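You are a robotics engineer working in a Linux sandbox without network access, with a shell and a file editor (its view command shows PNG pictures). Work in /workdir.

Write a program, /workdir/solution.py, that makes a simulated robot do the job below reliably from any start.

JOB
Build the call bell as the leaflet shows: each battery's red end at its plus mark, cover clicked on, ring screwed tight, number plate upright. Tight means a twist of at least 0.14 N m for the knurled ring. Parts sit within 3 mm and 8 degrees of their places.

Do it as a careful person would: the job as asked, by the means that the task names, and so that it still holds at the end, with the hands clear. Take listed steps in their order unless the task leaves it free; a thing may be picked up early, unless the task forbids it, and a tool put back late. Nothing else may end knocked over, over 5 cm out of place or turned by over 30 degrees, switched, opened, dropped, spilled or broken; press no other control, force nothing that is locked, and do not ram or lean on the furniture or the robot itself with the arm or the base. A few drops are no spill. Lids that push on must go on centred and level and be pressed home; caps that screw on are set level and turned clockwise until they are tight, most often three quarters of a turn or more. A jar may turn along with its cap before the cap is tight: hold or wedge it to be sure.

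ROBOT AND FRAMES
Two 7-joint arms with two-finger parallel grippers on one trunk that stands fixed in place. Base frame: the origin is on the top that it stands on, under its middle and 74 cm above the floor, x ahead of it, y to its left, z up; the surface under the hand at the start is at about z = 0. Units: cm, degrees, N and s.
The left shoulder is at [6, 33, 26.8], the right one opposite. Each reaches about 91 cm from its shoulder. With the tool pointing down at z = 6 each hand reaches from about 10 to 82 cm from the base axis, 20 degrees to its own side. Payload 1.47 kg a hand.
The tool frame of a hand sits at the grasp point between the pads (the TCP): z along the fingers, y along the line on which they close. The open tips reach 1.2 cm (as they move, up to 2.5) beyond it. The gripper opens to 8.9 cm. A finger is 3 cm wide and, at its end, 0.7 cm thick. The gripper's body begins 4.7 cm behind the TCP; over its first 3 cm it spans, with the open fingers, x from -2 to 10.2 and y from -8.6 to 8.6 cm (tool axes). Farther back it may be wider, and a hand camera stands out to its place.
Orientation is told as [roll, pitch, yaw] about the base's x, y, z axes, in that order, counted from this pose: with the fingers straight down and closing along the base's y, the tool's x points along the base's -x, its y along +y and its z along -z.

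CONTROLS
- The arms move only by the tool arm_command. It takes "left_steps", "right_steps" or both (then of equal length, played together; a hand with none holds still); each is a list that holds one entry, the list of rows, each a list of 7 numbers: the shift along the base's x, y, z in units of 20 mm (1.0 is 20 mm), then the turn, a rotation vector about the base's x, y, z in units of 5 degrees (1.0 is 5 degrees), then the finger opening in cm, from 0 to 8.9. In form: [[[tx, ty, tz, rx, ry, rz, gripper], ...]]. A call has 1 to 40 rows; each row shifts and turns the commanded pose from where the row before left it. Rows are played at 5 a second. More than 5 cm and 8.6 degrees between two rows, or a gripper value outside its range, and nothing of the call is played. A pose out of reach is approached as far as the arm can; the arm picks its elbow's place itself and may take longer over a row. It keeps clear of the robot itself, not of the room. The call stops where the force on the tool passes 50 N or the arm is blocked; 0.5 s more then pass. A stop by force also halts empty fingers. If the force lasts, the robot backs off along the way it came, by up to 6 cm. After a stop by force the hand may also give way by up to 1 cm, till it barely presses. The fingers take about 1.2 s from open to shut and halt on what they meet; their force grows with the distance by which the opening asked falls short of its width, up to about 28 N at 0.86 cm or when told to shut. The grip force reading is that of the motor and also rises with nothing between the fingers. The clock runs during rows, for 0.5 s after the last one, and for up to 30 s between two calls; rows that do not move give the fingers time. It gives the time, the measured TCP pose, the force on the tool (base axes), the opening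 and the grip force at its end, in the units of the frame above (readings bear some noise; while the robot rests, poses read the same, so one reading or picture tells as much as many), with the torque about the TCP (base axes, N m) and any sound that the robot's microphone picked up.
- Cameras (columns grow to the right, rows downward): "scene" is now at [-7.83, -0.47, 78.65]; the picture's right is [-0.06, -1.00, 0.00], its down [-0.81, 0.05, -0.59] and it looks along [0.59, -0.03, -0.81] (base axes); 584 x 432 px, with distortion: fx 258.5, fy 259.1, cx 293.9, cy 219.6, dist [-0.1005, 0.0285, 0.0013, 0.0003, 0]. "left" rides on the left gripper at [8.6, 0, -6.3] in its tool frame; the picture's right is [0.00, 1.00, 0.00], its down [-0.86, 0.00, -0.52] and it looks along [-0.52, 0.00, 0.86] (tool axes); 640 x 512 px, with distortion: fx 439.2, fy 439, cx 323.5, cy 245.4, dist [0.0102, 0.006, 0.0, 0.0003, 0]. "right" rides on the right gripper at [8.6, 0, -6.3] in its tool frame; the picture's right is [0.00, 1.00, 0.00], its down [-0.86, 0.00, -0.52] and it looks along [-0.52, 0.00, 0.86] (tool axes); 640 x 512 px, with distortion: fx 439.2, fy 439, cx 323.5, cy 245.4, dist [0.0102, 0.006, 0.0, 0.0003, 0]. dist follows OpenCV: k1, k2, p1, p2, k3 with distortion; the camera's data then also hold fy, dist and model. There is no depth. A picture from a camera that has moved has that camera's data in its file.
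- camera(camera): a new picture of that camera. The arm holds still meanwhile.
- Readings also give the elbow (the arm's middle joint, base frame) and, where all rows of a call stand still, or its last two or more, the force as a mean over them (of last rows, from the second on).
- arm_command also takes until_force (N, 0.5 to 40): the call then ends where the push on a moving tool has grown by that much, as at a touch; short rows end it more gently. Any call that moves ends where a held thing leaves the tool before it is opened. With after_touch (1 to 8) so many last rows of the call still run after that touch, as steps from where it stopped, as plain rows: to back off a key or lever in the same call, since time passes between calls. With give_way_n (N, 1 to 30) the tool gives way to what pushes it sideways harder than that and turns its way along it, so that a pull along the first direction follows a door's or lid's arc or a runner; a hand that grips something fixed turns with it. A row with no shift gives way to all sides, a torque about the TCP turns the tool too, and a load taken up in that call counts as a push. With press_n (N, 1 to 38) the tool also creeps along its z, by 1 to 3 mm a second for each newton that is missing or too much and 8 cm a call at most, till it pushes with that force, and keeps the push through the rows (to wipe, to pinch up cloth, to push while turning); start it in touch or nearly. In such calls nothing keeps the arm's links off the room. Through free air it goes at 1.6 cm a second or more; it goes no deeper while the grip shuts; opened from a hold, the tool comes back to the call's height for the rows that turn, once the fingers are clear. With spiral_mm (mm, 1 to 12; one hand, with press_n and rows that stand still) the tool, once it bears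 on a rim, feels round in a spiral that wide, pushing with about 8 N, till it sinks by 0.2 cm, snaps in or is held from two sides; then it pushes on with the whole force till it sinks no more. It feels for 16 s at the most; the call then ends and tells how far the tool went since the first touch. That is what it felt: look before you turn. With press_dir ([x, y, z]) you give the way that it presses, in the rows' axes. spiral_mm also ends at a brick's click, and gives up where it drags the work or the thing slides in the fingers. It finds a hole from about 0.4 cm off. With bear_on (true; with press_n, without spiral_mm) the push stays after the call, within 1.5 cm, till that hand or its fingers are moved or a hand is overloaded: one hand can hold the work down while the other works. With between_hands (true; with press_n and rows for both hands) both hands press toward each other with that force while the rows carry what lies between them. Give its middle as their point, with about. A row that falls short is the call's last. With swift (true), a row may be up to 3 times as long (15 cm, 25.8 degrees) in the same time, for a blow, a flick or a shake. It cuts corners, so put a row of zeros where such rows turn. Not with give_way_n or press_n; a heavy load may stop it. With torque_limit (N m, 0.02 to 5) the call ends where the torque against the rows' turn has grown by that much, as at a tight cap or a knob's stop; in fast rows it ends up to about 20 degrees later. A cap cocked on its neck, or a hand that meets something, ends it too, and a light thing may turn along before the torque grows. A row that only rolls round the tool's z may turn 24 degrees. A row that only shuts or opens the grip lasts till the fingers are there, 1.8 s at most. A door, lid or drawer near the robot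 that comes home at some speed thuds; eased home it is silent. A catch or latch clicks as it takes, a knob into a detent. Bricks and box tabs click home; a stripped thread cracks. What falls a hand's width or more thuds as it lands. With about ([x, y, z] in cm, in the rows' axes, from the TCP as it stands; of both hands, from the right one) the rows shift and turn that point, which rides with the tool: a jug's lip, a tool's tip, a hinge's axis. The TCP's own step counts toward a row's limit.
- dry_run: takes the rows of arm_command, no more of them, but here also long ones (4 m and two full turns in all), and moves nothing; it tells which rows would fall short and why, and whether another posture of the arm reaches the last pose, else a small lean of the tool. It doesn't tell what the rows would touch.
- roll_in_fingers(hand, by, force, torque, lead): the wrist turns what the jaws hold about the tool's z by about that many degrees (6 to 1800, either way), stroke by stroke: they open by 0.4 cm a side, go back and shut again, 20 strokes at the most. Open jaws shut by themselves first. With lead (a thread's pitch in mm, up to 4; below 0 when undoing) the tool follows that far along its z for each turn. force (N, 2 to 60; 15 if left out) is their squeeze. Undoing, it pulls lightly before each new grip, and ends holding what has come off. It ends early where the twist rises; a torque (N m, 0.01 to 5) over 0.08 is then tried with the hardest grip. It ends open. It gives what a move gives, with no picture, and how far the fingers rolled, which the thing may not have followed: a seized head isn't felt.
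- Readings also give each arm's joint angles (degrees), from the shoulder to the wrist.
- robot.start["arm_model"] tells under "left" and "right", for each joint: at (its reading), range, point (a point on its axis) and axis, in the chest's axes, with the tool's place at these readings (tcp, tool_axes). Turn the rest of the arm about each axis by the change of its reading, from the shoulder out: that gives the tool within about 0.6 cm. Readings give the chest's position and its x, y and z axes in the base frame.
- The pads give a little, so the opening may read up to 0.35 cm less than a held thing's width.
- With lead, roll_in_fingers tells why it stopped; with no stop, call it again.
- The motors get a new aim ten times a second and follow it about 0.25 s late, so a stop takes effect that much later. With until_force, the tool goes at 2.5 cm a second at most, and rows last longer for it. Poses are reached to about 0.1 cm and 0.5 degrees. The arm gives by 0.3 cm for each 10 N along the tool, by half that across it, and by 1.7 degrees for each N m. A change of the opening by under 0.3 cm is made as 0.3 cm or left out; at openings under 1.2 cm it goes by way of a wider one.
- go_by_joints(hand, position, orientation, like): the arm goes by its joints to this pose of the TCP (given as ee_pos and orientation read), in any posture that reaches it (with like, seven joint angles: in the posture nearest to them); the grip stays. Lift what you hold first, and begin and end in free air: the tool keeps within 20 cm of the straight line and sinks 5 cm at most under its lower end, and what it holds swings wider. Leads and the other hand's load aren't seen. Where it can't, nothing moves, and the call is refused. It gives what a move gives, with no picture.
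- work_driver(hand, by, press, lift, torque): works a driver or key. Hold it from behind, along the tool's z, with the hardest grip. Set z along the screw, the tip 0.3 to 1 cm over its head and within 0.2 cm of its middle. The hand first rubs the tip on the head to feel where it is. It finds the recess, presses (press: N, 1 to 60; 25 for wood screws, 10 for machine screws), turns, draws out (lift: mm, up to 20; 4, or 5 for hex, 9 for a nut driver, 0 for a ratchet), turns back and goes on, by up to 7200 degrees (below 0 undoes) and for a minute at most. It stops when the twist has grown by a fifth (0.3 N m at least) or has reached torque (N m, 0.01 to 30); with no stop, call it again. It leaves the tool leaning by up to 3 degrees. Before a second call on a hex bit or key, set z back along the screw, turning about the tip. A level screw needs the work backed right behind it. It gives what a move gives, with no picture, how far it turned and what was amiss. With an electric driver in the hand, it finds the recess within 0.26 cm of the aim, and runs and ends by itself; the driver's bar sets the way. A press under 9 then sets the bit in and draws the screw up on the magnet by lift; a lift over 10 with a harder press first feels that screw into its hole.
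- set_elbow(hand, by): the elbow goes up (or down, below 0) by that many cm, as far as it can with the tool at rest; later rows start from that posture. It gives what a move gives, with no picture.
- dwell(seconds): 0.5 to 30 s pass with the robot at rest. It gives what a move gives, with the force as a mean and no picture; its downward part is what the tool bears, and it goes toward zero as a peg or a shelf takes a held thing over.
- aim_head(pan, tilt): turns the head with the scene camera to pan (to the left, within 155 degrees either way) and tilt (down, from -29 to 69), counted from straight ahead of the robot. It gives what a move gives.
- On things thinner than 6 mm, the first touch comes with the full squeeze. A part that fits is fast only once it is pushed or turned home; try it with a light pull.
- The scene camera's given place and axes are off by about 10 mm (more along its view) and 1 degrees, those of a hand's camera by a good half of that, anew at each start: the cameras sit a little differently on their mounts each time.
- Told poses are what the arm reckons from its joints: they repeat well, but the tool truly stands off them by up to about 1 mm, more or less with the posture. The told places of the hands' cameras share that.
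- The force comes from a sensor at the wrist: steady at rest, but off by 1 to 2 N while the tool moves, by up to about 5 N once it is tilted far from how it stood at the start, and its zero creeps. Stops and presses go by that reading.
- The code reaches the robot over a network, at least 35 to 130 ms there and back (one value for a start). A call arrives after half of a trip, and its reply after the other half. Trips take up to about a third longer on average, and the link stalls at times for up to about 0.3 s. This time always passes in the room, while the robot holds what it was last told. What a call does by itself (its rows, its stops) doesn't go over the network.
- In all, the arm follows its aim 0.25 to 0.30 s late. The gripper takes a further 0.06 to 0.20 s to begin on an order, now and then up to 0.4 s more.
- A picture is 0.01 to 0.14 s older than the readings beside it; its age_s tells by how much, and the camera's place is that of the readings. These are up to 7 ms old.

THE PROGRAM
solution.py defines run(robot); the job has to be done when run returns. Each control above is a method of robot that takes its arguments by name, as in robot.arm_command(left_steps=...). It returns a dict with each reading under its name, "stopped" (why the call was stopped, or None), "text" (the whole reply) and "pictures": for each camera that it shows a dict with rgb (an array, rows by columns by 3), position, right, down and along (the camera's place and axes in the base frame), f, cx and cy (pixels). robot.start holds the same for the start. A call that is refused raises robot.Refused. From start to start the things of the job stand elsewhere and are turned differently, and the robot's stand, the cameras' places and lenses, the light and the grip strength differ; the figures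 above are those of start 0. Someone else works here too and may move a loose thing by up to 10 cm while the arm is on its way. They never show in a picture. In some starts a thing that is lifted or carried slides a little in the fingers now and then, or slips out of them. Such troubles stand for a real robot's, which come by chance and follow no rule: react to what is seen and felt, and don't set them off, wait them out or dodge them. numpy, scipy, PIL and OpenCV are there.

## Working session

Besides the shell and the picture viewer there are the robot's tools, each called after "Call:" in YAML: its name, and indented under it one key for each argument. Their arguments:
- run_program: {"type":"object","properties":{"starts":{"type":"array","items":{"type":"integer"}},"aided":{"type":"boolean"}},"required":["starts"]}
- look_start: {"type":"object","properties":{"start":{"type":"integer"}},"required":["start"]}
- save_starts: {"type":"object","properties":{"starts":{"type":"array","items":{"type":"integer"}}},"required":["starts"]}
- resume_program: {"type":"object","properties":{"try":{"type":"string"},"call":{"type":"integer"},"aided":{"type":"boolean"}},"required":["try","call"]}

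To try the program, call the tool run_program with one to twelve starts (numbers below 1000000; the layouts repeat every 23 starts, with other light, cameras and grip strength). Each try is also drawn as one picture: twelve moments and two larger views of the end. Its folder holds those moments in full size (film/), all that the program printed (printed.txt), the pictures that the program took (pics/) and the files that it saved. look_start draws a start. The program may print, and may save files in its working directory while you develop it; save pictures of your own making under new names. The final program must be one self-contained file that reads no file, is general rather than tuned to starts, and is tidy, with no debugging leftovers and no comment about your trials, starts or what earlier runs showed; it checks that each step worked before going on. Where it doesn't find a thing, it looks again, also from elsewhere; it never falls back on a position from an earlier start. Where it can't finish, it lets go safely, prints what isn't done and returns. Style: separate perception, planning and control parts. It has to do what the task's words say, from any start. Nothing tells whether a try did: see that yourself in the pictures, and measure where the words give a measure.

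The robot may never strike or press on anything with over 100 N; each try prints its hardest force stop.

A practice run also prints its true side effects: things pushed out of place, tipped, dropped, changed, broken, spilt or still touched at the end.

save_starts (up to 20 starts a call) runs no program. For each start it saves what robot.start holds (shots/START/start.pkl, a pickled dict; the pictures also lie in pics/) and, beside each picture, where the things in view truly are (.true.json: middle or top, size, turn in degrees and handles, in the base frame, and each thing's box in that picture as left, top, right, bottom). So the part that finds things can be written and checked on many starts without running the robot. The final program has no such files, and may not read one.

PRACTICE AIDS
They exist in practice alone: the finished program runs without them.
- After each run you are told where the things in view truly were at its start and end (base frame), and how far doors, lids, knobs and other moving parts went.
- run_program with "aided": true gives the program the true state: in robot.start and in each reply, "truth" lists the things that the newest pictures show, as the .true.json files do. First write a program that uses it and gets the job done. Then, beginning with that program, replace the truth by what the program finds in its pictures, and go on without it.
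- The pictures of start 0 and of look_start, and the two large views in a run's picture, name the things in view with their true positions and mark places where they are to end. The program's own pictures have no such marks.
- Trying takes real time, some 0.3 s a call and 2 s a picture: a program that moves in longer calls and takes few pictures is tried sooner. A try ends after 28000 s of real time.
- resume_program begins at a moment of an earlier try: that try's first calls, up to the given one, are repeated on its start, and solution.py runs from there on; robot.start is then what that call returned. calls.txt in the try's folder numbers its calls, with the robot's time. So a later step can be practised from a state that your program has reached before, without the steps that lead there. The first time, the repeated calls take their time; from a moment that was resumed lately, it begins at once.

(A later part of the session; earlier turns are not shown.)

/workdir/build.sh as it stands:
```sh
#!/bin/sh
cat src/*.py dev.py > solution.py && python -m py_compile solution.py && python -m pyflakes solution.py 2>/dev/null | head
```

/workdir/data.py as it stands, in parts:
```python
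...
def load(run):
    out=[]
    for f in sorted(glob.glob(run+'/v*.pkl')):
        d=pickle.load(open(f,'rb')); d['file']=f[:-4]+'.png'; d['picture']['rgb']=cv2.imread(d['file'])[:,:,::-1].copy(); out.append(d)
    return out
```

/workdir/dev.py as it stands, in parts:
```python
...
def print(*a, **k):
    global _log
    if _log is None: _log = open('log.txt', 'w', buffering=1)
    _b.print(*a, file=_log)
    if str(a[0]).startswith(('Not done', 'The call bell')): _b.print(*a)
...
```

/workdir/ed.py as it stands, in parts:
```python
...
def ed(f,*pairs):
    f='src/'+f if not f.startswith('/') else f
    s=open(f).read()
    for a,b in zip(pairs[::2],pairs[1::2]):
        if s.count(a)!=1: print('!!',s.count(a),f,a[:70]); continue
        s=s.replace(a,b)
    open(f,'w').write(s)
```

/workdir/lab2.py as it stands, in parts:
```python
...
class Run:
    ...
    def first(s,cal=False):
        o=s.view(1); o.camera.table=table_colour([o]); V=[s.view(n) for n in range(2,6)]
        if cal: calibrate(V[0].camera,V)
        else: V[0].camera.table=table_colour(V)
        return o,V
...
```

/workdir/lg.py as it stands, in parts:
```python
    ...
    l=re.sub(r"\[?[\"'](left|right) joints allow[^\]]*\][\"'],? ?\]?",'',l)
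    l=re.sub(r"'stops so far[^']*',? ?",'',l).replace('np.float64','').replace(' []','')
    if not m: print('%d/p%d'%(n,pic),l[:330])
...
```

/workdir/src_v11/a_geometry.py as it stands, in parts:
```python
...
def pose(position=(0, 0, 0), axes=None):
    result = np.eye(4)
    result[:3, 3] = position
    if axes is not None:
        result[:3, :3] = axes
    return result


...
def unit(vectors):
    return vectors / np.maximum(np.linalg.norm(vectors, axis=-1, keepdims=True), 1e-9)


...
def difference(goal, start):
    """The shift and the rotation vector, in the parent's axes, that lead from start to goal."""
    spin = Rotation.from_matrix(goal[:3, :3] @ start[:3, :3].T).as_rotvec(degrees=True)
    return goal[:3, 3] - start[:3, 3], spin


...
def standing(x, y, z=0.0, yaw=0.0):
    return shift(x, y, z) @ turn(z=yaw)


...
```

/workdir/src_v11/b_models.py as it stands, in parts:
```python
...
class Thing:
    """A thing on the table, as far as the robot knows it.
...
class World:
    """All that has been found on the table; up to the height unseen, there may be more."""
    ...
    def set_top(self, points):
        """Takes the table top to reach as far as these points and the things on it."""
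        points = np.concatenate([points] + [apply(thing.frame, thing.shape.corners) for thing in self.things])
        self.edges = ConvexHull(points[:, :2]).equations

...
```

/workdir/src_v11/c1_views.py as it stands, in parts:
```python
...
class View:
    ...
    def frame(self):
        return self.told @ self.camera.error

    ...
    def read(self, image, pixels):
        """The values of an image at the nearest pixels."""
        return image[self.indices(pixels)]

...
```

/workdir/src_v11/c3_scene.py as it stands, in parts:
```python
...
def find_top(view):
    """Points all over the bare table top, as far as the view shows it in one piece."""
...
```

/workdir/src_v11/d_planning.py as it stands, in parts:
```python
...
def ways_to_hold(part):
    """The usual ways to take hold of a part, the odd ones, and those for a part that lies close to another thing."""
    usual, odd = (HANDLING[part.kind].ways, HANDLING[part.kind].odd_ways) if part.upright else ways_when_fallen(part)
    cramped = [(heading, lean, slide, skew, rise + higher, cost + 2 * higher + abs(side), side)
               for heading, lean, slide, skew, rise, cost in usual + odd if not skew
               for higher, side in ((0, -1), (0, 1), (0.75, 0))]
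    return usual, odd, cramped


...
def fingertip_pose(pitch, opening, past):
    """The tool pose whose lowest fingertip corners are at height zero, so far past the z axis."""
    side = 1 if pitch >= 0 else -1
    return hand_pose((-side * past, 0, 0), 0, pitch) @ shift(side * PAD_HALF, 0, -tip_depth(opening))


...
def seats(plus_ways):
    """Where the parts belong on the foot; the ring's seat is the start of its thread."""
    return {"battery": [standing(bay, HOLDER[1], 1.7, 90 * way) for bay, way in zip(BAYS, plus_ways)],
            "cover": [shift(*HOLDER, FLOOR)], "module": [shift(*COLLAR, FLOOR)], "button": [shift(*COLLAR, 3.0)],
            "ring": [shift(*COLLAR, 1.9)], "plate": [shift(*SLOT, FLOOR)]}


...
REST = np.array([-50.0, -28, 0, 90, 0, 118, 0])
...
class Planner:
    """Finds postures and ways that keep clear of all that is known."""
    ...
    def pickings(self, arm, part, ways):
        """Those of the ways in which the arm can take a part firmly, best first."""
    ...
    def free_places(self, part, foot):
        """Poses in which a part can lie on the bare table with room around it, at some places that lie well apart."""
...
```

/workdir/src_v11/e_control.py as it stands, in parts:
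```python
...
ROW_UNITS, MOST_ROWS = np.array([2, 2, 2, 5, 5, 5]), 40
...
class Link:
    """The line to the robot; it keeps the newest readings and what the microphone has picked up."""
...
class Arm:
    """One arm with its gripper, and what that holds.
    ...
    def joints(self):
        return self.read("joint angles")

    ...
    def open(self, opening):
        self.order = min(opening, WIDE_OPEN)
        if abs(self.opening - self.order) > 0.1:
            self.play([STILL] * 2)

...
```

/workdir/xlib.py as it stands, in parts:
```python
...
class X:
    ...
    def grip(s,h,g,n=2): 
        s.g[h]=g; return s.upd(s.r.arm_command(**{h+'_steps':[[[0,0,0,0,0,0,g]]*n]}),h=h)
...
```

Call:
run_program:
  starts: [300,301,302,303,304,305,306,307,308,309,310,311]

```text
start 300: the program ran to its end; ended at 553 s after 316 calls; force stops 0; side effects: none; picture: runs/043_start300/film.png
truly, at the start (base frame, cm): call bell foot middle [53.4, 13.1, 1.4], turned -102.0 degrees; bell battery middle [40.9, 15.9, 1.7], turned -98.0 degrees; bell battery middle [22.0, 8.9, 0.7], turned 8.0 degrees; radio module middle [72.5, 22.4, 1.7], turned -56.0 degrees; bell button middle [71.2, 13.0, 1.8], turned -62.0 degrees; table number plate middle [76.8, 4.9, 4.0], turned -173.0 degrees; battery cover middle [37.7, 4.1, 2.1], turned 46.0 degrees; knurled ring middle [78.4, 11.3, 2.1], turned -81.0 degrees; call bell leaflet middle [55.0, -17.0, 13.3], turned -177.0 degrees; battery board middle [34.1, 8.1, 0.9], turned -180.0 degrees
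truly, at the end (base frame, cm): call bell foot middle [53.5, 13.1, 1.4], turned -102.0 degrees; bell button middle [53.1, 16.9, 3.8], turned -16.0 degrees; table number plate middle [76.8, 4.9, 4.0], turned -173.0 degrees; battery cover middle [51.6, 9.7, 2.5], turned 78.0 degrees; knurled ring middle [53.0, 16.9, 2.6], turned -118.0 degrees
ring: the ring slipped out of the fingers
ring: the ring slipped out of the fingers
Not done: plate (can only concatenate list (not "tuple") to list)

start 301: the program ran to its end; ended at 573 s after 338 calls; force stops 0; side effects: none; picture: runs/043_start301/film.png
truly, at the start (base frame, cm): call bell foot middle [19.9, 3.1, 1.4], turned -128.0 degrees; bell battery middle [13.6, -8.9, 0.7], turned 132.0 degrees; bell battery middle [17.3, -29.0, 0.7], turned 85.0 degrees; radio module middle [17.0, 22.0, 1.8], turned 7.0 degrees; bell button middle [35.3, 14.5, 1.6], turned -131.0 degrees; table number plate middle [35.0, 23.6, 4.0], turned -95.0 degrees; battery cover middle [27.0, -20.9, 2.1], turned 38.0 degrees; knurled ring middle [25.3, 29.9, 2.1], turned 39.0 degrees; call bell leaflet middle [52.4, 7.5, 13.3], turned -100.0 degrees; battery board middle [26.4, -15.8, 0.9], turned -96.0 degrees; bell parts board middle [27.5, 24.3, 1.0], turned -95.0 degrees
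truly, at the end (base frame, cm): call bell foot middle [19.5, 2.3, 1.4], turned -128.0 degrees; bell button middle [20.8, 5.9, 3.8], turned -100.0 degrees; table number plate middle [35.0, 23.6, 4.0], turned -95.0 degrees; battery cover middle [16.3, 0.1, 2.5], turned 52.0 degrees; knurled ring middle [20.8, 5.9, 2.6], turned 10.0 degrees
ring: the ring slipped out of the fingers
Not done: plate (can only concatenate list (not "tuple") to list)

start 302: the program ran to its end; ended at 531 s after 298 calls; force stops 0; side effects: none; picture: runs/043_start302/film.png
truly, at the start (base frame, cm): call bell foot middle [49.2, 17.4, 1.4], turned 174.0 degrees; bell battery middle [35.1, 23.2, 1.7], turned -148.0 degrees; bell battery middle [27.6, 18.4, 1.7], turned -175.0 degrees; radio module middle [63.9, 25.9, 2.1], turned -149.0 degrees; bell button middle [78.9, 13.9, 1.8], turned 67.0 degrees; table number plate middle [71.4, 9.9, 4.0], turned -176.0 degrees; battery cover middle [34.5, 10.4, 2.1], turned -64.0 degrees; knurled ring middle [71.0, 16.4, 2.1], turned -176.0 degrees; call bell leaflet middle [52.9, -6.4, 13.3], turned -176.0 degrees; battery board middle [30.5, 13.6, 0.9], turned -175.0 degrees
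truly, at the end (base frame, cm): call bell foot middle [49.2, 17.2, 1.4], turned 173.0 degrees; bell button middle [53.1, 18.0, 3.8], turned 40.0 degrees; table number plate middle [71.4, 9.9, 4.0], turned -176.0 degrees; battery cover middle [45.7, 18.9, 2.5], turned -7.0 degrees; knurled ring middle [53.1, 18.0, 2.6], turned 149.0 degrees
Not done: plate (can only concatenate list (not "tuple") to list)

start 303: the program ran to its end; ended at 618 s after 340 calls; force stops 0; side effects: none; picture: runs/043_start303/film.png
truly, at the start (base frame, cm): call bell foot middle [39.1, 14.2, 1.4], turned -172.0 degrees; bell battery middle [19.9, 25.5, 0.7], turned -109.0 degrees; bell battery middle [6.8, 3.1, 0.7], turned 59.0 degrees; radio module middle [61.4, 18.5, 2.1], turned 65.0 degrees; bell button middle [67.4, 15.7, 1.5], turned -2.0 degrees; table number plate middle [57.4, 3.9, 4.0], turned 176.0 degrees; battery cover middle [26.0, -0.4, 1.8], turned 96.0 degrees; knurled ring middle [52.7, 11.6, 2.1], turned -91.0 degrees; call bell leaflet middle [39.6, -17.3, 13.3], turned 173.0 degrees; bell parts board middle [58.0, 11.4, 1.0], turned 176.0 degrees; battery board middle [19.4, 8.8, 0.9], turned 180.0 degrees
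truly, at the end (base frame, cm): call bell foot middle [38.0, 14.0, 1.4], turned -172.0 degrees; bell button middle [41.4, 15.6, 3.8], turned -20.0 degrees; table number plate middle [57.4, 3.9, 4.0], turned 176.0 degrees; battery cover middle [34.1, 14.6, 2.5], turned 8.0 degrees; knurled ring middle [41.5, 15.7, 2.6], turned -70.0 degrees
battery: the battery is no longer where it was
battery: it is not home yet
Not done: plate (can only concatenate list (not "tuple") to list)

start 304: the program ran to its end; ended at 569 s after 334 calls; force stops 0; side effects: none; picture: runs/043_start304/film.png
truly, at the start (base frame, cm): call bell foot middle [20.5, -2.7, 1.4], turned 128.0 degrees; bell battery middle [12.5, -23.0, 0.7], turned -149.0 degrees; bell battery middle [16.4, -34.3, 0.7], turned -98.0 degrees; radio module middle [20.9, 17.1, 2.1], turned 23.0 degrees; bell button middle [32.9, 26.4, 1.8], turned 108.0 degrees; table number plate middle [35.5, 17.9, 4.0], turned -92.0 degrees; battery cover middle [30.9, -24.2, 2.1], turned 20.0 degrees; knurled ring middle [29.0, 18.1, 2.1], turned -92.0 degrees; call bell leaflet middle [52.3, -0.2, 13.3], turned -81.0 degrees; battery board middle [26.7, -20.4, 0.9], turned -92.0 degrees; bell parts board middle [28.0, 18.1, 1.0], turned -92.0 degrees; red uniform t-shirt middle [39.7, 44.1, 4.0], its own corners (two of the hem, then the upper outer ends) [[27.8, 44.6, 0.6], [40.7, 45.3, 0.2], [29.6, 33.1, 0.9], [31.3, 50.9, 0.1]], the middle of its top edge [51.1, 41.2, 0.5], 13% lying open
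truly, at the end (base frame, cm): call bell foot middle [21.2, -3.4, 1.4], turned 129.0 degrees; bell button middle [24.5, -5.5, 3.8], turned 166.0 degrees; table number plate middle [35.5, 17.9, 4.0], turned -92.0 degrees; battery cover middle [19.8, 0.3, 2.5], turned 129.0 degrees; knurled ring middle [24.5, -5.5, 2.6], turned -67.0 degrees
Not done: plate (can only concatenate list (not "tuple") to list)

start 305: the program ran to its end; ended at 482 s after 287 calls; force stops 0; side effects: none; picture: runs/043_start305/film.png
truly, at the start (base frame, cm): call bell foot middle [49.0, 10.9, 1.4], turned -173.0 degrees; bell battery middle [36.3, 10.8, 1.7], turned -19.0 degrees; bell battery middle [23.2, 19.3, 0.7], turned 85.0 degrees; radio module middle [74.6, 9.1, 2.1], turned -156.0 degrees; bell button middle [63.6, 19.0, 1.8], turned -109.0 degrees; table number plate middle [73.4, 4.8, 4.0], turned -167.0 degrees; battery cover middle [34.8, 1.4, 2.1], turned -126.0 degrees; knurled ring middle [65.4, 6.1, 2.1], turned 101.0 degrees; call bell leaflet middle [54.7, -15.0, 13.3], turned -173.0 degrees; battery board middle [30.7, 8.0, 0.9], turned -172.0 degrees; bell parts board middle [71.8, 12.2, 1.0], turned -167.0 degrees
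truly, at the end (base frame, cm): call bell foot middle [48.9, 11.0, 1.4], turned -173.0 degrees; bell button middle [52.4, 12.6, 3.8], turned -119.0 degrees; table number plate middle [73.4, 4.8, 4.0], turned -167.0 degrees; battery cover middle [45.1, 11.7, 2.5], turned -173.0 degrees; knurled ring middle [52.4, 12.7, 2.6], turned 76.0 degrees
Not done: plate (can only concatenate list (not "tuple") to list)

start 306: the program ran to its end; ended at 503 s after 292 calls; force stops 0; side effects: none; picture: runs/043_start306/film.png
truly, at the start (base frame, cm): call bell foot middle [49.9, 9.8, 1.4], turned -90.0 degrees; bell battery middle [35.8, 16.5, 1.7], turned -79.0 degrees; bell battery middle [19.1, 26.2, 0.7], turned 132.0 degrees; radio module middle [60.2, 4.6, 1.7], turned 141.0 degrees; bell button middle [79.1, 14.2, 1.4], turned 79.0 degrees; table number plate middle [69.7, 5.9, 4.0], turned -179.0 degrees; battery cover middle [24.8, 4.9, 2.1], turned 25.0 degrees; knurled ring middle [62.2, 13.3, 2.1], turned -104.0 degrees; call bell leaflet middle [47.6, -11.2, 13.3], turned -176.0 degrees; battery board middle [30.5, 10.8, 0.9], turned -180.0 degrees
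truly, at the end (base frame, cm): call bell foot middle [49.3, 9.9, 1.4], turned -88.0 degrees; bell button middle [47.9, 13.7, 3.8], turned 63.0 degrees; table number plate middle [69.7, 5.9, 4.0], turned -179.0 degrees; battery cover middle [48.2, 6.2, 2.5], turned 92.0 degrees; knurled ring middle [48.0, 13.6, 2.6], turned -112.0 degrees
Not done: plate (can only concatenate list (not "tuple") to list)

start 307: the program ran to its end; ended at 484 s after 294 calls; force stops 0; side effects: none; picture: runs/043_start307/film.png
truly, at the start (base frame, cm): call bell foot middle [50.7, 6.5, 1.4], turned 30.0 degrees; bell battery middle [37.2, 22.9, 0.7], turned -86.0 degrees; bell battery middle [25.8, 15.9, 1.7], turned -118.0 degrees; radio module middle [71.3, 18.7, 2.1], turned 91.0 degrees; bell button middle [78.2, 14.1, 1.8], turned -66.0 degrees; table number plate middle [71.0, 2.4, 4.0], turned 177.0 degrees; battery cover middle [33.4, 3.9, 2.1], turned -76.0 degrees; knurled ring middle [71.3, 8.9, 2.1], turned 177.0 degrees; call bell leaflet middle [51.3, -13.7, 13.3], turned 179.0 degrees; battery board middle [31.7, 11.1, 0.9], turned 179.0 degrees
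truly, at the end (base frame, cm): call bell foot middle [50.5, 6.5, 1.4], turned 29.0 degrees; bell button middle [47.8, 3.6, 3.8], turned -107.0 degrees; table number plate middle [71.0, 2.4, 4.0], turned 177.0 degrees; battery cover middle [54.3, 7.2, 2.5], turned 29.0 degrees; knurled ring middle [47.9, 3.6, 2.6], turned 105.0 degrees
Not done: plate (can only concatenate list (not "tuple") to list)

start 308: the program ran to its end; ended at 507 s after 285 calls; force stops 0; side effects: none; picture: runs/043_start308/film.png
truly, at the start (base frame, cm): call bell foot middle [46.3, 12.6, 1.4], turned -173.0 degrees; bell battery middle [28.2, 14.1, 1.7], turned 100.0 degrees; bell battery middle [20.0, 15.0, 1.7], turned -87.0 degrees; radio module middle [57.3, 25.9, 2.1], turned -54.0 degrees; bell button middle [63.5, 15.4, 1.8], turned -31.0 degrees; table number plate middle [66.3, 10.0, 4.0], turned -177.0 degrees; battery cover middle [25.1, 3.8, 2.1], turned -117.0 degrees; knurled ring middle [75.0, 14.6, 2.0], turned 90.0 degrees; call bell leaflet middle [45.6, -10.8, 13.3], turned -171.0 degrees; battery board middle [23.5, 12.9, 0.9], turned 180.0 degrees; bell parts board middle [65.9, 17.5, 1.0], turned -177.0 degrees
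truly, at the end (base frame, cm): call bell foot middle [45.6, 12.6, 1.4], turned -174.0 degrees; bell button middle [49.2, 14.2, 3.8], turned -66.0 degrees; table number plate middle [66.3, 10.0, 4.0], turned -177.0 degrees; battery cover middle [41.8, 13.4, 2.5], turned -174.0 degrees; knurled ring middle [49.2, 14.1, 2.6], turned 110.0 degrees
Not done: plate (can only concatenate list (not "tuple") to list)

start 309: the program ran to its end; ended at 654 s after 380 calls; force stops 0; side effects: none; picture: runs/043_start309/film.png
truly, at the start (base frame, cm): call bell foot middle [45.7, 8.2, 1.4], turned 85.0 degrees; bell battery middle [25.5, 19.6, 1.7], turned 160.0 degrees; bell battery middle [16.0, 18.6, 1.5], turned -174.0 degrees; radio module middle [64.2, 19.7, 2.1], turned -66.0 degrees; bell button middle [71.2, 17.7, 1.8], turned 20.0 degrees; table number plate middle [62.6, 5.6, 4.0], turned 178.0 degrees; battery cover middle [16.4, 4.7, 2.1], turned 132.0 degrees; knurled ring middle [62.9, 12.1, 2.1], turned 178.0 degrees; call bell leaflet middle [35.3, -14.7, 13.3], turned -173.0 degrees; bell parts board middle [63.0, 13.1, 1.0], turned 178.0 degrees; battery board middle [21.6, 9.5, 0.9], turned -165.0 degrees
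truly, at the end (base frame, cm): call bell foot middle [45.7, 8.2, 1.4], turned 85.0 degrees; bell battery middle [11.3, 28.1, 0.7], turned -38.0 degrees; bell battery middle [16.0, 18.6, 1.5], turned -174.0 degrees; radio module middle [64.2, 19.7, 2.1], turned -66.0 degrees; bell button middle [71.2, 17.7, 1.8], turned 20.0 degrees; table number plate middle [62.6, 5.6, 4.0], turned 178.0 degrees; battery cover middle [16.4, 4.7, 2.1], turned 132.0 degrees; knurled ring middle [62.9, 12.1, 2.1], turned 178.0 degrees
battery: the battery slipped out of the fingers
battery: the left arm fell short
battery: the left arm fell short
battery: the left arm fell short
battery: the left arm fell short
battery: the left arm fell short
battery: the left arm fell short
battery: the left arm fell short
battery: the left arm fell short
battery: the left arm fell short
battery: the left arm fell short
battery: the left arm fell short
battery: the left arm fell short
battery: the left arm fell short
battery: the left arm fell short
battery: the left arm fell short
battery: the left arm fell short
battery: the left arm fell short
battery: the left arm fell short
battery: the left arm fell short
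battery: the left arm fell short
battery: the left arm fell short
battery: the left arm fell short
battery: the left arm fell short
Not done: battery, battery, cover, module, button, ring, plate (the battery could not be fitted)

start 310: the program ran to its end; ended at 512 s after 298 calls; force stops 0; side effects: none; picture: runs/043_start310/film.png
truly, at the start (base frame, cm): call bell foot middle [48.4, 12.6, 1.4], turned -61.0 degrees; bell battery middle [30.1, 22.7, 0.7], turned -101.0 degrees; bell battery middle [22.0, 14.1, 1.7], turned -50.0 degrees; radio module middle [61.6, 10.8, 2.1], turned 12.0 degrees; bell button middle [71.8, 20.1, 1.5], turned -30.0 degrees; table number plate middle [67.9, 2.4, 4.0], turned 179.0 degrees; battery cover middle [28.2, 1.1, 2.1], turned 83.0 degrees; knurled ring middle [68.1, 8.9, 2.1], turned 179.0 degrees; call bell leaflet middle [54.7, -15.8, 13.3], turned -176.0 degrees; battery board middle [28.6, 10.4, 0.9], turned -178.0 degrees; bell parts board middle [68.1, 9.9, 1.0], turned 179.0 degrees
truly, at the end (base frame, cm): call bell foot middle [48.2, 12.7, 1.4], turned -61.0 degrees; bell button middle [45.4, 15.3, 3.8], turned -108.0 degrees; table number plate middle [67.9, 2.4, 4.0], turned 179.0 degrees; battery cover middle [48.9, 8.8, 2.5], turned 119.0 degrees; knurled ring middle [45.4, 15.3, 2.6], turned 169.0 degrees
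ring: the fingers did not close on it
Not done: plate (can only concatenate list (not "tuple") to list)

start 311: the simulator could not run this start; take another
```

```bash
cd /workdir && cat > p1.py <<'EOF'
from ed import ed
ed('d_planning.py','cost in usual + odd if not skew','cost in (*usual, *odd) if not skew')
EOF
python p1.py; ./build.sh; sed -n 20,110p runs/043_start309/calls.txt | tr '\n' ';'; ls runs/043_start309/pics | head -50 | tr '\n' ' '
```

```text
20 39.9 s camera;21 41.8 s go_by_joints;22 41.9 s camera;23 46.9 s arm_command;24 49.8 s go_by_joints;25 49.9 s camera;26 52.0 s arm_command;27 54.8 s arm_command;28 56.4 s arm_command;29 56.5 s camera;30 57.9 s arm_command;31 59.4 s go_by_joints;32 61.2 s arm_command;33 61.3 s camera;34 64.8 s go_by_joints;35 64.8 s camera;36 66.9 s go_by_joints;37 67.0 s camera;38 69.5 s go_by_joints;39 69.5 s camera;40 72.7 s go_by_joints;41 72.7 s camera;42 74.3 s go_by_joints;43 74.4 s camera;44 80.2 s arm_command;45 83.0 s go_by_joints;46 84.7 s go_by_joints;47 86.3 s go_by_joints;48 89.4 s go_by_joints;49 92.0 s go_by_joints;50 94.5 s go_by_joints;51 95.5 s go_by_joints;52 95.6 s camera;53 96.9 s arm_command;54 97.7 s arm_command;55 98.6 s arm_command;56 99.4 s arm_command;57 101.5 s go_by_joints;58 101.6 s camera;59 103.8 s go_by_joints;60 103.9 s camera;61 107.7 s go_by_joints;62 107.7 s camera;63 110.4 s go_by_joints;64 110.5 s camera;65 116.0 s go_by_joints;66 116.1 s camera;67 117.7 s go_by_joints;68 117.8 s camera;69 126.0 s go_by_joints;70 127.0 s go_by_joints;71 127.1 s camera;72 128.3 s arm_command;73 129.1 s arm_command;74 130.0 s arm_command;75 130.8 s arm_command;76 132.3 s go_by_joints;77 136.1 s go_by_joints;78 136.2 s camera;79 138.2 s go_by_joints;80 138.3 s camera;81 146.8 s go_by_joints;82 147.8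 s go_by_joints;83 147.8 s camera;84 149.1 s arm_command;85 149.9 s arm_command;86 150.8 s arm_command;87 151.6 s arm_command;88 153.0 s go_by_joints;89 156.8 s go_by_joints;90 156.9 s camera;91 158.9 s go_by_joints;92 159.0 s camera;93 167.5 s go_by_joints;94 168.4 s go_by_joints;95 168.5 s camera;96 169.8 s arm_command;97 170.6 s arm_command;98 171.4 s arm_command;99 172.4 s arm_command;100 175.3 s go_by_joints;101 175.4 s camera;102 178.4 s go_by_joints;103 178.5 s camera;104 182.3 s go_by_joints;105 182.4 s camera;106 185.1 s go_by_joints;107 185.2 s camera;108 190.5 s go_by_joints;109 190.6 s camera;110 192.1 s go_by_joints;000_left.json 000_left.png 000_right.json 000_right.png 000_scene.json 000_scene.png 007_scene.json 007_scene.png 009_left.json 009_left.png 011_left.json 011_left.png 014_left.json 014_left.png 016_left.json 016_left.png 019_left.json 019_left.png 021_left.json 021_left.png 024_left.json 024_left.png 026_left.json 026_left.png 030_left.json 030_left.png 035_left.json 035_left.png 040_left.json 040_left.png 043_left.json 043_left.png 045_left.json 045_left.png 047_left.json 047_left.png 050_left.json 050_left.png 052_left.json 052_left.png 065_left.json 065_left.png 072_left.json 072_left.png 075_left.json 075_left.png 077_left.json 077_left.png 080_left.json 080_left.png 
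```

Call:
run_program:
  starts: [309]

```text
start 309: the program ran to its end; ended at 537 s after 328 calls; force stops 0; side effects: none; picture: runs/044_start309/film.png
truly, at the start (base frame, cm): call bell foot middle [45.7, 8.2, 1.4], turned 85.0 degrees; bell battery middle [25.5, 19.6, 1.7], turned 160.0 degrees; bell battery middle [16.0, 18.6, 1.5], turned -174.0 degrees; radio module middle [64.2, 19.7, 2.1], turned -66.0 degrees; bell button middle [71.2, 17.7, 1.8], turned 20.0 degrees; table number plate middle [62.6, 5.6, 4.0], turned 178.0 degrees; battery cover middle [16.4, 4.7, 2.1], turned 132.0 degrees; knurled ring middle [62.9, 12.1, 2.1], turned 178.0 degrees; call bell leaflet middle [35.3, -14.7, 13.3], turned -173.0 degrees; bell parts board middle [63.0, 13.1, 1.0], turned 178.0 degrees; battery board middle [21.6, 9.5, 0.9], turned -165.0 degrees
truly, at the end (base frame, cm): call bell foot middle [45.7, 8.3, 1.4], turned 85.0 degrees; bell button middle [46.6, 4.5, 3.8], turned -32.0 degrees; table number plate middle [41.9, 8.6, 4.4], turned 85.0 degrees; battery cover middle [47.2, 11.9, 2.5], turned 85.0 degrees; knurled ring middle [46.6, 4.5, 2.6], turned 136.0 degrees
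The call bell is built.
```

```bash
cd /workdir && cat > solution.py <<'EOF'
def run(robot):
    print(robot.start['text'][:1500])
    robot.camera(camera='left'); robot.camera(camera='scene')
EOF
cat > e76.py <<'EOF'
exec(open('lab2.py').read())
class Fake:
    def __init__(s,st): s.start=st
r=Run('044_start309'); d=pickle.load(open(sorted(glob.glob(r.d+'/state*.pkl'))[0],'rb'))
link=Link(Fake(r.st)); arms=[Arm(link,h) for h in('left','right')]; link.readings=d['last']
for a in arms: a.rest=REST
w=World(); w.unseen=0; T=w.things=[Thing(k,fr) for k,fr in d['things']]; foot=w.first('foot'); S=seats([1,-1])
o,V=r.first(); w.set_top(np.r_[find_top(o),[a.chain.shoulder for a in arms]])
p=T[d['part']]; P=Planner(w,arms); print(p.middle); p.frame=standing(11.3,28.1,0,-38); goals=d['goals']; places=P.free_places(p,foot)
if __name__=='__main__':
 for ways in ways_to_hold(p):
    for a in arms:
        pk=P.pickings(a,p,ways); print(a.hand,len(pk))
        for x in pk[:5]: print('   ',round(x.cost,1),x.grip.cost,(p.frame@x.grip.grasp)[:3,3],(p.frame@x.grip.grasp)[:3,2],(p.frame@x.grip.grasp)[:3,0],x.joints.round())
EOF
python e76.py
```

```text
[25.51 19.7   1.68]
left 0
right 0
left 0
right 0
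left 1
    15.1 9.9 [13.5  26.04  2.84] [-0.65  0.5  -0.57] [-0.45  0.35  0.82] [ -38.   17.   75.  151.  -10.   81. -166.]
right 0
```

Call:
resume_program:
  try: "043_start309"
  call: 53

```text
start 309: the program ran to its end; ended at 97 s after 2 calls; force stops 0; side effects: none; picture: runs/045_start309/film.png
truly, at the start (base frame, cm): call bell foot middle [45.7, 8.2, 1.4], turned 85.0 degrees; bell battery middle [25.5, 19.6, 1.7], turned 160.0 degrees; bell battery middle [16.0, 18.6, 1.5], turned -174.0 degrees; radio module middle [64.2, 19.7, 2.1], turned -66.0 degrees; bell button middle [71.2, 17.7, 1.8], turned 20.0 degrees; table number plate middle [62.6, 5.6, 4.0], turned 178.0 degrees; battery cover middle [16.4, 4.7, 2.1], turned 132.0 degrees; knurled ring middle [62.9, 12.1, 2.1], turned 178.0 degrees; call bell leaflet middle [35.3, -14.7, 13.3], turned -173.0 degrees; bell parts board middle [63.0, 13.1, 1.0], turned 178.0 degrees; battery board middle [21.6, 9.5, 0.9], turned -165.0 degrees
truly, at the end (base frame, cm): call bell foot middle [45.7, 8.2, 1.4], turned 85.0 degrees; bell battery middle [11.3, 28.1, 0.7], turned -38.0 degrees; bell battery middle [16.0, 18.6, 1.5], turned -174.0 degrees; radio module middle [64.2, 19.7, 2.1], turned -66.0 degrees; bell button middle [71.2, 17.7, 1.8], turned 20.0 degrees; table number plate middle [62.6, 5.6, 4.0], turned 178.0 degrees; battery cover middle [16.4, 4.7, 2.1], turned 132.0 degrees; knurled ring middle [62.9, 12.1, 2.1], turned 178.0 degrees; battery board middle [21.6, 9.5, 0.9], turned -165.0 degrees
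clock: 97.0
left_ee_pos: [13.94, 26.12, 6.97]
left_orientation: [-0.4, 64.0, -38.8]
left_ft_force: [0.2, -0.3, 0.0]
left_moment: [0.09, -0.01, -0.02]
left_grip_width: 5.8
left_finger_force: 0.1
left_joint angles: [-18.0, 20.0, 54.0, 149.5, -10.5, 84.3, -166.2]
left_elbow: [19.59, 32.9, 53.28]
left hand out of reach, approached as far as the arm can: row 3 (row 3: the arm would meet the robot's body; short by 0.4 cm and 0.0 degrees)
right_ee_pos: [22.14, -52.21, 53.39]
right_orientation: [0.0, 0.0, 130.0]
right_ft_force: [-0.1, 0.3, 0.0]
right_moment: [-0.04, -0.02, 0.0]
right_grip_width: 8.88
right_finger_force: 0.2
right_joint angles: [-47.7, -28.0, -1.2, 89.9, -0.7, 118.0, 1.0]
right_elbow: [-0.21, -26.3, 55.1]
left joints allow a turn about the tool's z of: [30.0, 0.0]
chest position: [0.02, -0.0, 26.81]
chest axes: [[1.0, 0.0, 0.0], [0.0, 1.0, 0.0], [0.0, 0.0, 1.0]]
head pan, tilt: [10.0, 60.1]
```

```bash
cd /workdir && ./build.sh; ls runs/045_start309/pics runs/045_start309/film | tr '\n' ' '; python - <<'EOF'
import cv2,glob,numpy as np
fs=sorted(glob.glob('runs/045_start309/pics/*.png'))[-2:]+['runs/043_start309/pics/030_left.png','runs/043_start309/pics/050_left.png']
ims=[cv2.resize(cv2.imread(f),(560,440)) for f in fs]
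cv2.imwrite('m1.png',np.vstack([np.hstack(ims[:2]),np.hstack(ims[2:])]))
EOF
```

```text
runs/045_start309/film: 00_0s.png 01_7s.png 02_17s.png 03_34s.png 04_40s.png 05_52s.png 06_58s.png 07_73s.png 08_80s.png 09_86s.png 10_97s.png 11_97s.png  runs/045_start309/pics: 068_left.json 068_left.png 069_scene.json 069_scene.png 
```

View /workdir/m1.png

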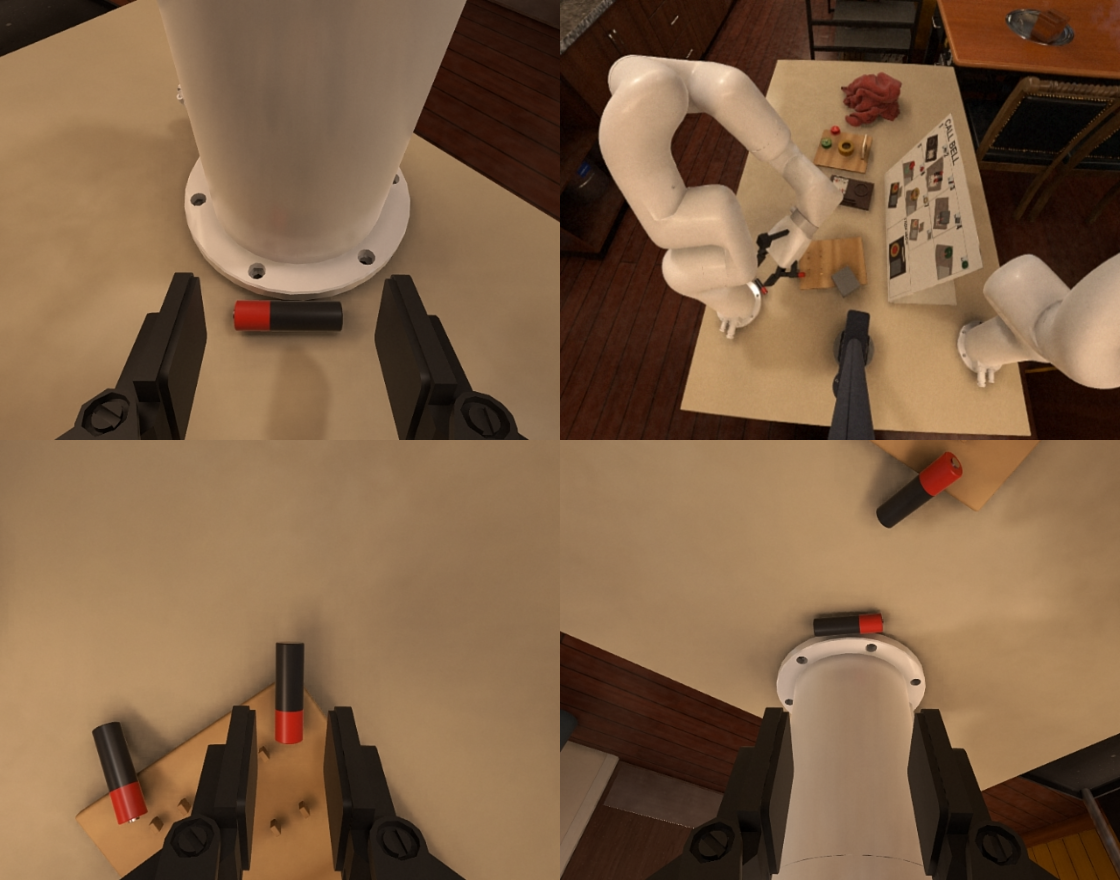

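```bash
cd /workdir && cat src/*.py > solution.py && cat >> solution.py <<'EOF'

def run(robot):
    import re
    link = Link(robot); arm = Arm(link, 'left'); c = arm.chain.shoulder * (1, 1, 0); print(c)
    u = unit(np.array([11.3, 28.1, 0]) - c); heading = np.degrees(np.arctan2(-u[1], -u[0]))
    print(np.round(arm.tool, 2))
    def test(goal, opening):
        offset, spin = difference(goal, arm.tool)
        mid = pose(3 * u) @ goal
        o1, s1 = difference(mid, arm.tool)
        rows = [[*(np.r_[o1, s1] / ROW_UNITS / 6).tolist(), opening]] * 6 + [[*(np.r_[-3 * u, 0, 0, 0] / ROW_UNITS / 15).tolist(), opening]] * 30
        t = robot.dry_run(left_steps=[rows])['text']
        return t
    for opening in (5.8, 8.9, 0.0):
        for lean in (46, 55, 64, 75):
            for z in (0.14, 1.5, 3.0):
                best = min((standing(11.3, 28.1, z, h) @ fingertip_pose(lean, opening, 0.0) for h in (heading, heading + 180)), key=lambda g: np.linalg.norm(difference(g, arm.tool)[1]))
                t = test(best, opening)
                m = re.search(r'row (\d+): ([^;)]*)', t)
                print(opening, lean, z, 'free to %.1f past' % ((int(m.group(1)) - 22) * 0.2) if m else t[:200], m and m.group(2))
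    print(t[:700])
EOF
```

```text
(no output)
```

Call:
resume_program:
  try: "043_start309"
  call: 53

```text
start 309: the program ran to its end; ended at 100 s after 36 calls; force stops 0; side effects: none; picture: runs/046_start309/film.png
truly, at the start (base frame, cm): call bell foot middle [45.7, 8.2, 1.4], turned 85.0 degrees; bell battery middle [25.5, 19.6, 1.7], turned 160.0 degrees; bell battery middle [16.0, 18.6, 1.5], turned -174.0 degrees; radio module middle [64.2, 19.7, 2.1], turned -66.0 degrees; bell button middle [71.2, 17.7, 1.8], turned 20.0 degrees; table number plate middle [62.6, 5.6, 4.0], turned 178.0 degrees; battery cover middle [16.4, 4.7, 2.1], turned 132.0 degrees; knurled ring middle [62.9, 12.1, 2.1], turned 178.0 degrees; call bell leaflet middle [35.3, -14.7, 13.3], turned -173.0 degrees; bell parts board middle [63.0, 13.1, 1.0], turned 178.0 degrees; battery board middle [21.6, 9.5, 0.9], turned -165.0 degrees
truly, at the end (base frame, cm): call bell foot middle [45.7, 8.2, 1.4], turned 85.0 degrees; bell battery middle [11.3, 28.1, 0.7], turned -38.0 degrees; bell battery middle [16.0, 18.6, 1.5], turned -174.0 degrees; radio module middle [64.2, 19.7, 2.1], turned -66.0 degrees; bell button middle [71.2, 17.7, 1.8], turned 20.0 degrees; table number plate middle [62.6, 5.6, 4.0], turned 178.0 degrees; battery cover middle [16.4, 4.7, 2.1], turned 132.0 degrees; knurled ring middle [62.9, 12.1, 2.1], turned 178.0 degrees; battery board middle [21.6, 9.5, 0.9], turned -165.0 degrees
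[ 6.02 33.    0.  ]
[[-0.34  0.62 -0.7  13.94]
 [ 0.27  0.78  0.56 26.12]
 [ 0.9  -0.   -0.44  6.97]
 [ 0.    0.    0.    1.  ]]
5.8 46 0.14 every row is in reach None
5.8 46 1.5 every row is in reach None
5.8 46 3.0 every row is in reach None
5.8 55 0.14 every row is in reach None
5.8 55 1.5 every row is in reach None
5.8 55 3.0 every row is in reach None
5.8 64 0.14 every row is in reach None
5.8 64 1.5 every row is in reach None
5.8 64 3.0 every row is in reach None
5.8 75 0.14 every row is in reach None
5.8 75 1.5 every row is in reach None
5.8 75 3.0 every row is in reach None
8.9 46 0.14 free to -4.2 past the arm would meet the robot's body
8.9 46 1.5 free to -4.0 past the arm would meet the robot's body
8.9 46 3.0 free to -4.0 past the arm would meet the robot's body
8.9 55 0.14 every row is in reach None
8.9 55 1.5 every row is in reach None
8.9 55 3.0 every row is in reach None
8.9 64 0.14 every row is in reach None
8.9 64 1.5 every row is in reach None
8.9 64 3.0 every row is in reach None
8.9 75 0.14 every row is in reach None
8.9 75 1.5 every row is in reach None
8.9 75 3.0 every row is in reach None
0.0 46 0.14 every row is in reach None
0.0 46 1.5 every row is in reach None
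0.0 46 3.0 every row is in reach None
0.0 55 0.14 every row is in reach None
0.0 55 1.5 every row is in reach None
0.0 55 3.0 every row is in reach None
0.0 64 0.14 every row is in reach None
0.0 64 1.5 every row is in reach None
0.0 64 3.0 every row is in reach None
0.0 75 0.14 every row is in reach None
0.0 75 1.5 every row is in reach None
0.0 75 3.0 every row is in reach None
every row is in reach
```

```bash
cd /workdir && python - <<'EOF'
s=open('solution.py').read()
s=s.replace("[[*(np.r_[o1, s1] / ROW_UNITS / 6).tolist(), opening]] * 6 + [[*(np.r_[-3 * u, 0, 0, 0] / ROW_UNITS / 15).tolist(), opening]] * 30","[[*(np.r_[4*u,0,0,0] / ROW_UNITS).tolist(), opening], [*(np.r_[o1-2*u, s1] / ROW_UNITS).tolist(), opening], [*(np.r_[-8 * u, 0, 0, 0] / ROW_UNITS).tolist(), opening]]")
s=s.replace("print(opening, lean, z, 'free to %.1f past' % ((int(m.group(1)) - 22) * 0.2) if m else t[:200], m and m.group(2))","print(opening, lean, z, re.findall(r'row (\\d+): (.{22})[^;)]*; short by ([\\d.]+)', t) or t[:100])").replace("for opening in (5.8, 8.9, 0.0)","for opening in (5.8, 0.0)")
open('solution.py','w').write(s)
EOF
```

```text
(no output)
```

Call:
resume_program:
  try: "043_start309"
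  call: 53

```text
start 309: the program ran to its end; ended at 99 s after 24 calls; force stops 0; side effects: none; picture: runs/047_start309/film.png
truly, at the start (base frame, cm): call bell foot middle [45.7, 8.2, 1.4], turned 85.0 degrees; bell battery middle [25.5, 19.6, 1.7], turned 160.0 degrees; bell battery middle [16.0, 18.6, 1.5], turned -174.0 degrees; radio module middle [64.2, 19.7, 2.1], turned -66.0 degrees; bell button middle [71.2, 17.7, 1.8], turned 20.0 degrees; table number plate middle [62.6, 5.6, 4.0], turned 178.0 degrees; battery cover middle [16.4, 4.7, 2.1], turned 132.0 degrees; knurled ring middle [62.9, 12.1, 2.1], turned 178.0 degrees; call bell leaflet middle [35.3, -14.7, 13.3], turned -173.0 degrees; bell parts board middle [63.0, 13.1, 1.0], turned 178.0 degrees; battery board middle [21.6, 9.5, 0.9], turned -165.0 degrees
truly, at the end (base frame, cm): call bell foot middle [45.7, 8.2, 1.4], turned 85.0 degrees; bell battery middle [11.3, 28.1, 0.7], turned -38.0 degrees; bell battery middle [16.0, 18.6, 1.5], turned -174.0 degrees; radio module middle [64.2, 19.7, 2.1], turned -66.0 degrees; bell button middle [71.2, 17.7, 1.8], turned 20.0 degrees; table number plate middle [62.6, 5.6, 4.0], turned 178.0 degrees; battery cover middle [16.4, 4.7, 2.1], turned 132.0 degrees; knurled ring middle [62.9, 12.1, 2.1], turned 178.0 degrees; battery board middle [21.6, 9.5, 0.9], turned -165.0 degrees
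[ 6.02 33.    0.  ]
[[-0.34  0.62 -0.7  13.94]
 [ 0.27  0.78  0.56 26.12]
 [ 0.9  -0.   -0.44  6.97]
 [ 0.    0.    0.    1.  ]]
5.8 46 0.14 [('3', 'the arm would meet the', '4.6')]
5.8 46 1.5 [('3', 'the arm would meet the', '5.6')]
5.8 46 3.0 [('3', 'the arm would meet the', '5.6')]
5.8 55 0.14 [('3', 'the arm would meet the', '4.4')]
5.8 55 1.5 [('3', 'the arm would meet the', '5.2')]
5.8 55 3.0 [('3', 'the arm would meet the', '5.2')]
5.8 64 0.14 [('3', 'the arm would meet the', '4.1')]
5.8 64 1.5 [('3', 'the arm would meet the', '4.9')]
5.8 64 3.0 [('3', 'the arm would meet the', '4.9')]
5.8 75 0.14 [('3', 'the arm would meet the', '4.0')]
5.8 75 1.5 [('3', 'the arm would meet the', '4.4')]
5.8 75 3.0 [('3', 'the arm would meet the', '4.4')]
0.0 46 0.14 [('3', 'the arm would meet the', '4.6')]
0.0 46 1.5 [('3', 'the arm would meet the', '5.5')]
0.0 46 3.0 [('3', 'the arm would meet the', '5.5')]
0.0 55 0.14 [('3', 'the arm would meet the', '4.4')]
0.0 55 1.5 [('3', 'the arm would meet the', '5.1')]
0.0 55 3.0 [('3', 'the arm would meet the', '5.1')]
0.0 64 0.14 [('3', 'the arm would meet the', '4.1')]
0.0 64 1.5 [('3', 'the arm would meet the', '4.6')]
0.0 64 3.0 [('3', 'the arm would meet the', '4.6')]
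0.0 75 0.14 [('3', 'the arm would meet the', '3.9')]
0.0 75 1.5 [('3', 'the arm would meet the', '4.1')]
0.0 75 3.0 [('3', 'the arm would meet the', '4.1')]
left hand would fall short: row 3 (row 3: the arm would meet the robot's body; short by 4.1 cm and 0.0 degrees; no clear posture reaches the last pose from here)
```

```bash
cd /workdir && ./build.sh; sed -n '24,62p' runs/044_start309/log.txt | sed 's/np.float64//g' | cut -c1-230; grep -n "^battery\|^ring\|^cover\|^plate\|^module\|^button" runs/044_start309/log.txt
```

```text
   #22 picture 9 left cpu 0.0
   level 0.92 0.92 tilt 0.3
locate battery [25.51 19.7   1.68] yaw -110.1 tilt 0.0 [0.79 0.78]
   follow battery board [0.63 0.59 0.48] change [-0.11 -0.05 -0.01  0.   -0.01 -0.09]
   board [21.62  9.53  0.48] -165.52332052640855
   misfit 23.46 -0.72 74.3
   misfit 22.74 -0.72 105.7
plans [('left', (4.2), 0.0), ('left', (5.3), 1.0), ('left', (5.3), 1.0), ('left', (5.8), 1.5)]
   #23 t46 cpu2.9 ar l [28.38, 20.5, 12.91] [0.2, -13.0, -165.1] F [0.3, -0.3, -0.4] Mz -0.01 w 2.32  
   #24 t49 cpu0.0 go l [24.97, 18.29, 9.7] [0.0, 24.9, -110.2] F [-0.1, -0.1, 0.1] Mz 0.01 w 2.32 q [53, -22, 2, 162, -24, 57, 140] dq 1  
   #25 picture 10 left cpu 0.0
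   check battery 0.91 [ 0.03  0.05 -0.    0.01 -0.   -0.36]
   #26 t51 cpu0.0 ar l [25.5, 19.65, 6.86] [-0.1, 24.8, -110.2] F [-0.3, -0.4, -0.2] Mz 0.01 w 2.32 {'until_force': 12} 
   #27 t54 cpu0.0 ar l [25.51, 19.64, 4.06] [0.2, 25.5, -110.6] F [0.0, -0.2, -0.1] Mz 0.02 w 2.32 {'until_force': 5} 
   #28 t56 cpu0.0 ar l [25.51, 19.64, 4.06] [0.2, 25.5, -110.6] F [0.1, -0.3, -0.1] Mz 0.02 w 1.36  
   #29 picture 11 left cpu 0.0
   imprint battery 164 74
   #30 t57 cpu0.1 ar l [25.47, 19.61, 6.83] [0.0, 24.9, -110.7] F [0.2, -0.2, -0.4] Mz 0.02 w 1.36  
   placing 0.9
   #31 t58 cpu0.1 go l [27.01, 18.04, 8.94] [0.0, 24.8, -110.7] F [-0.2, 0.1, -0.4] Mz 0.0 w 1.36 q [49, -17, 2, 160, -26, 53, 139] dq 0  
   #32 t59 cpu0.0 go l [32.33, 15.13, 8.76] [-0.2, 21.4, -128.5] F [-0.1, 0.0, -0.5] Mz 0.01 w 1.36 q [47, -12, -2, 156, -33, 43, 122] dq 1  
   #33 t60 cpu0.0 go l [37.63, 12.81, 8.65] [1.2, 20.4, -146.3] F [0.1, 0.0, -0.3] Mz 0.01 w 1.36 q [44, -6, -6, 152, -39, 32, 105] dq 2  
   #34 t62 cpu0.0 go l [42.63, 11.26, 8.58] [1.5, 21.9, -164.8] F [0.2, -0.3, -0.2] Mz 0.04 w 1.36 q [42, 0, -9, 148, -44, 22, 88] dq 3  
   #35 t63 cpu0.0 go l [47.08, 10.5, 8.47] [0.2, 25.0, 175.5] F [-0.2, -0.2, -0.6] Mz 0.03 w 1.36 q [38, 6, -11, 144, -49, 10, 69] dq 3  
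   #36 picture 12 left cpu 0.0
   load battery steady 0.80 [1.] change [0. 0. 0.] [0. 0. 0.]
   follow foot [0.76 0.72 0.62] change [ 0.01  0.02 -0.02  0.06  0.    0.2 ]
   #37 t65 cpu0.2 ar l [47.05, 10.5, 6.25] [-0.3, 25.0, 175.8] F [0.3, -0.2, -0.6] Mz 0.02 w 1.36 {'until_force': 12} 
   #38 picture 13 left cpu 0.0
   load battery steady 0.73 [0.93] change [0. 0. 0.] [0. 0. 0.]
   follow foot [0.73 0.69 0.59] change [ 0.01 -0.   -0.01  0.06 -0.03 -0.06]
   #39 t66 cpu0.2 ar l [47.09, 10.5, 6.11] [0.2, 25.1, 175.5] F [0.0, 0.2, -0.6] Mz 0.0 w 1.36 {'until_force': 12} 
   #40 t69 cpu0.0 ar l [47.16, 10.44, 5.34] [0.2, 25.2, 175.5] F [-0.3, -0.1, -0.5] Mz 0.04 w 1.36 {'until_force': 4.5} ['stopped in row 10 (left hand): TOUCHt']
   first touch 0.56
   #41 t72 cpu0.0 ar l [47.15, 10.42, 4.72] [0.0, 24.3, 175.3] F [-0.7, -0.2, -0.2] Mz 0.06 w 1.36 {'press_n': 18, 'press_dir': [0.0, 0.0, -1.0], 'spiral_mm': 2.5} ['the left tool went since the first touch: [0.02, -0.02, -0.6]', 
   #42 t73 cpu0.0 ar l [47.15, 10.42, 4.72] [0.0, 24.3, 175.3] F [0.5, -0.1, -0.1] Mz -0.03 w 1.36  
   after spiral -0.06
   #43 t74 cpu0.0 ar l [47.15, 10.42, 4.72] [0.0, 24.3, 175.3] F [0.0, -0.1, -0.4] Mz 0.01 w 1.96  
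   #44 t76 cpu0.0 ar l [47.15, 10.42, 7.98] [0.0, 24.3, 175.3] F [-0.2, -0.2, -0.2] Mz 0.03 w 1.96  
```

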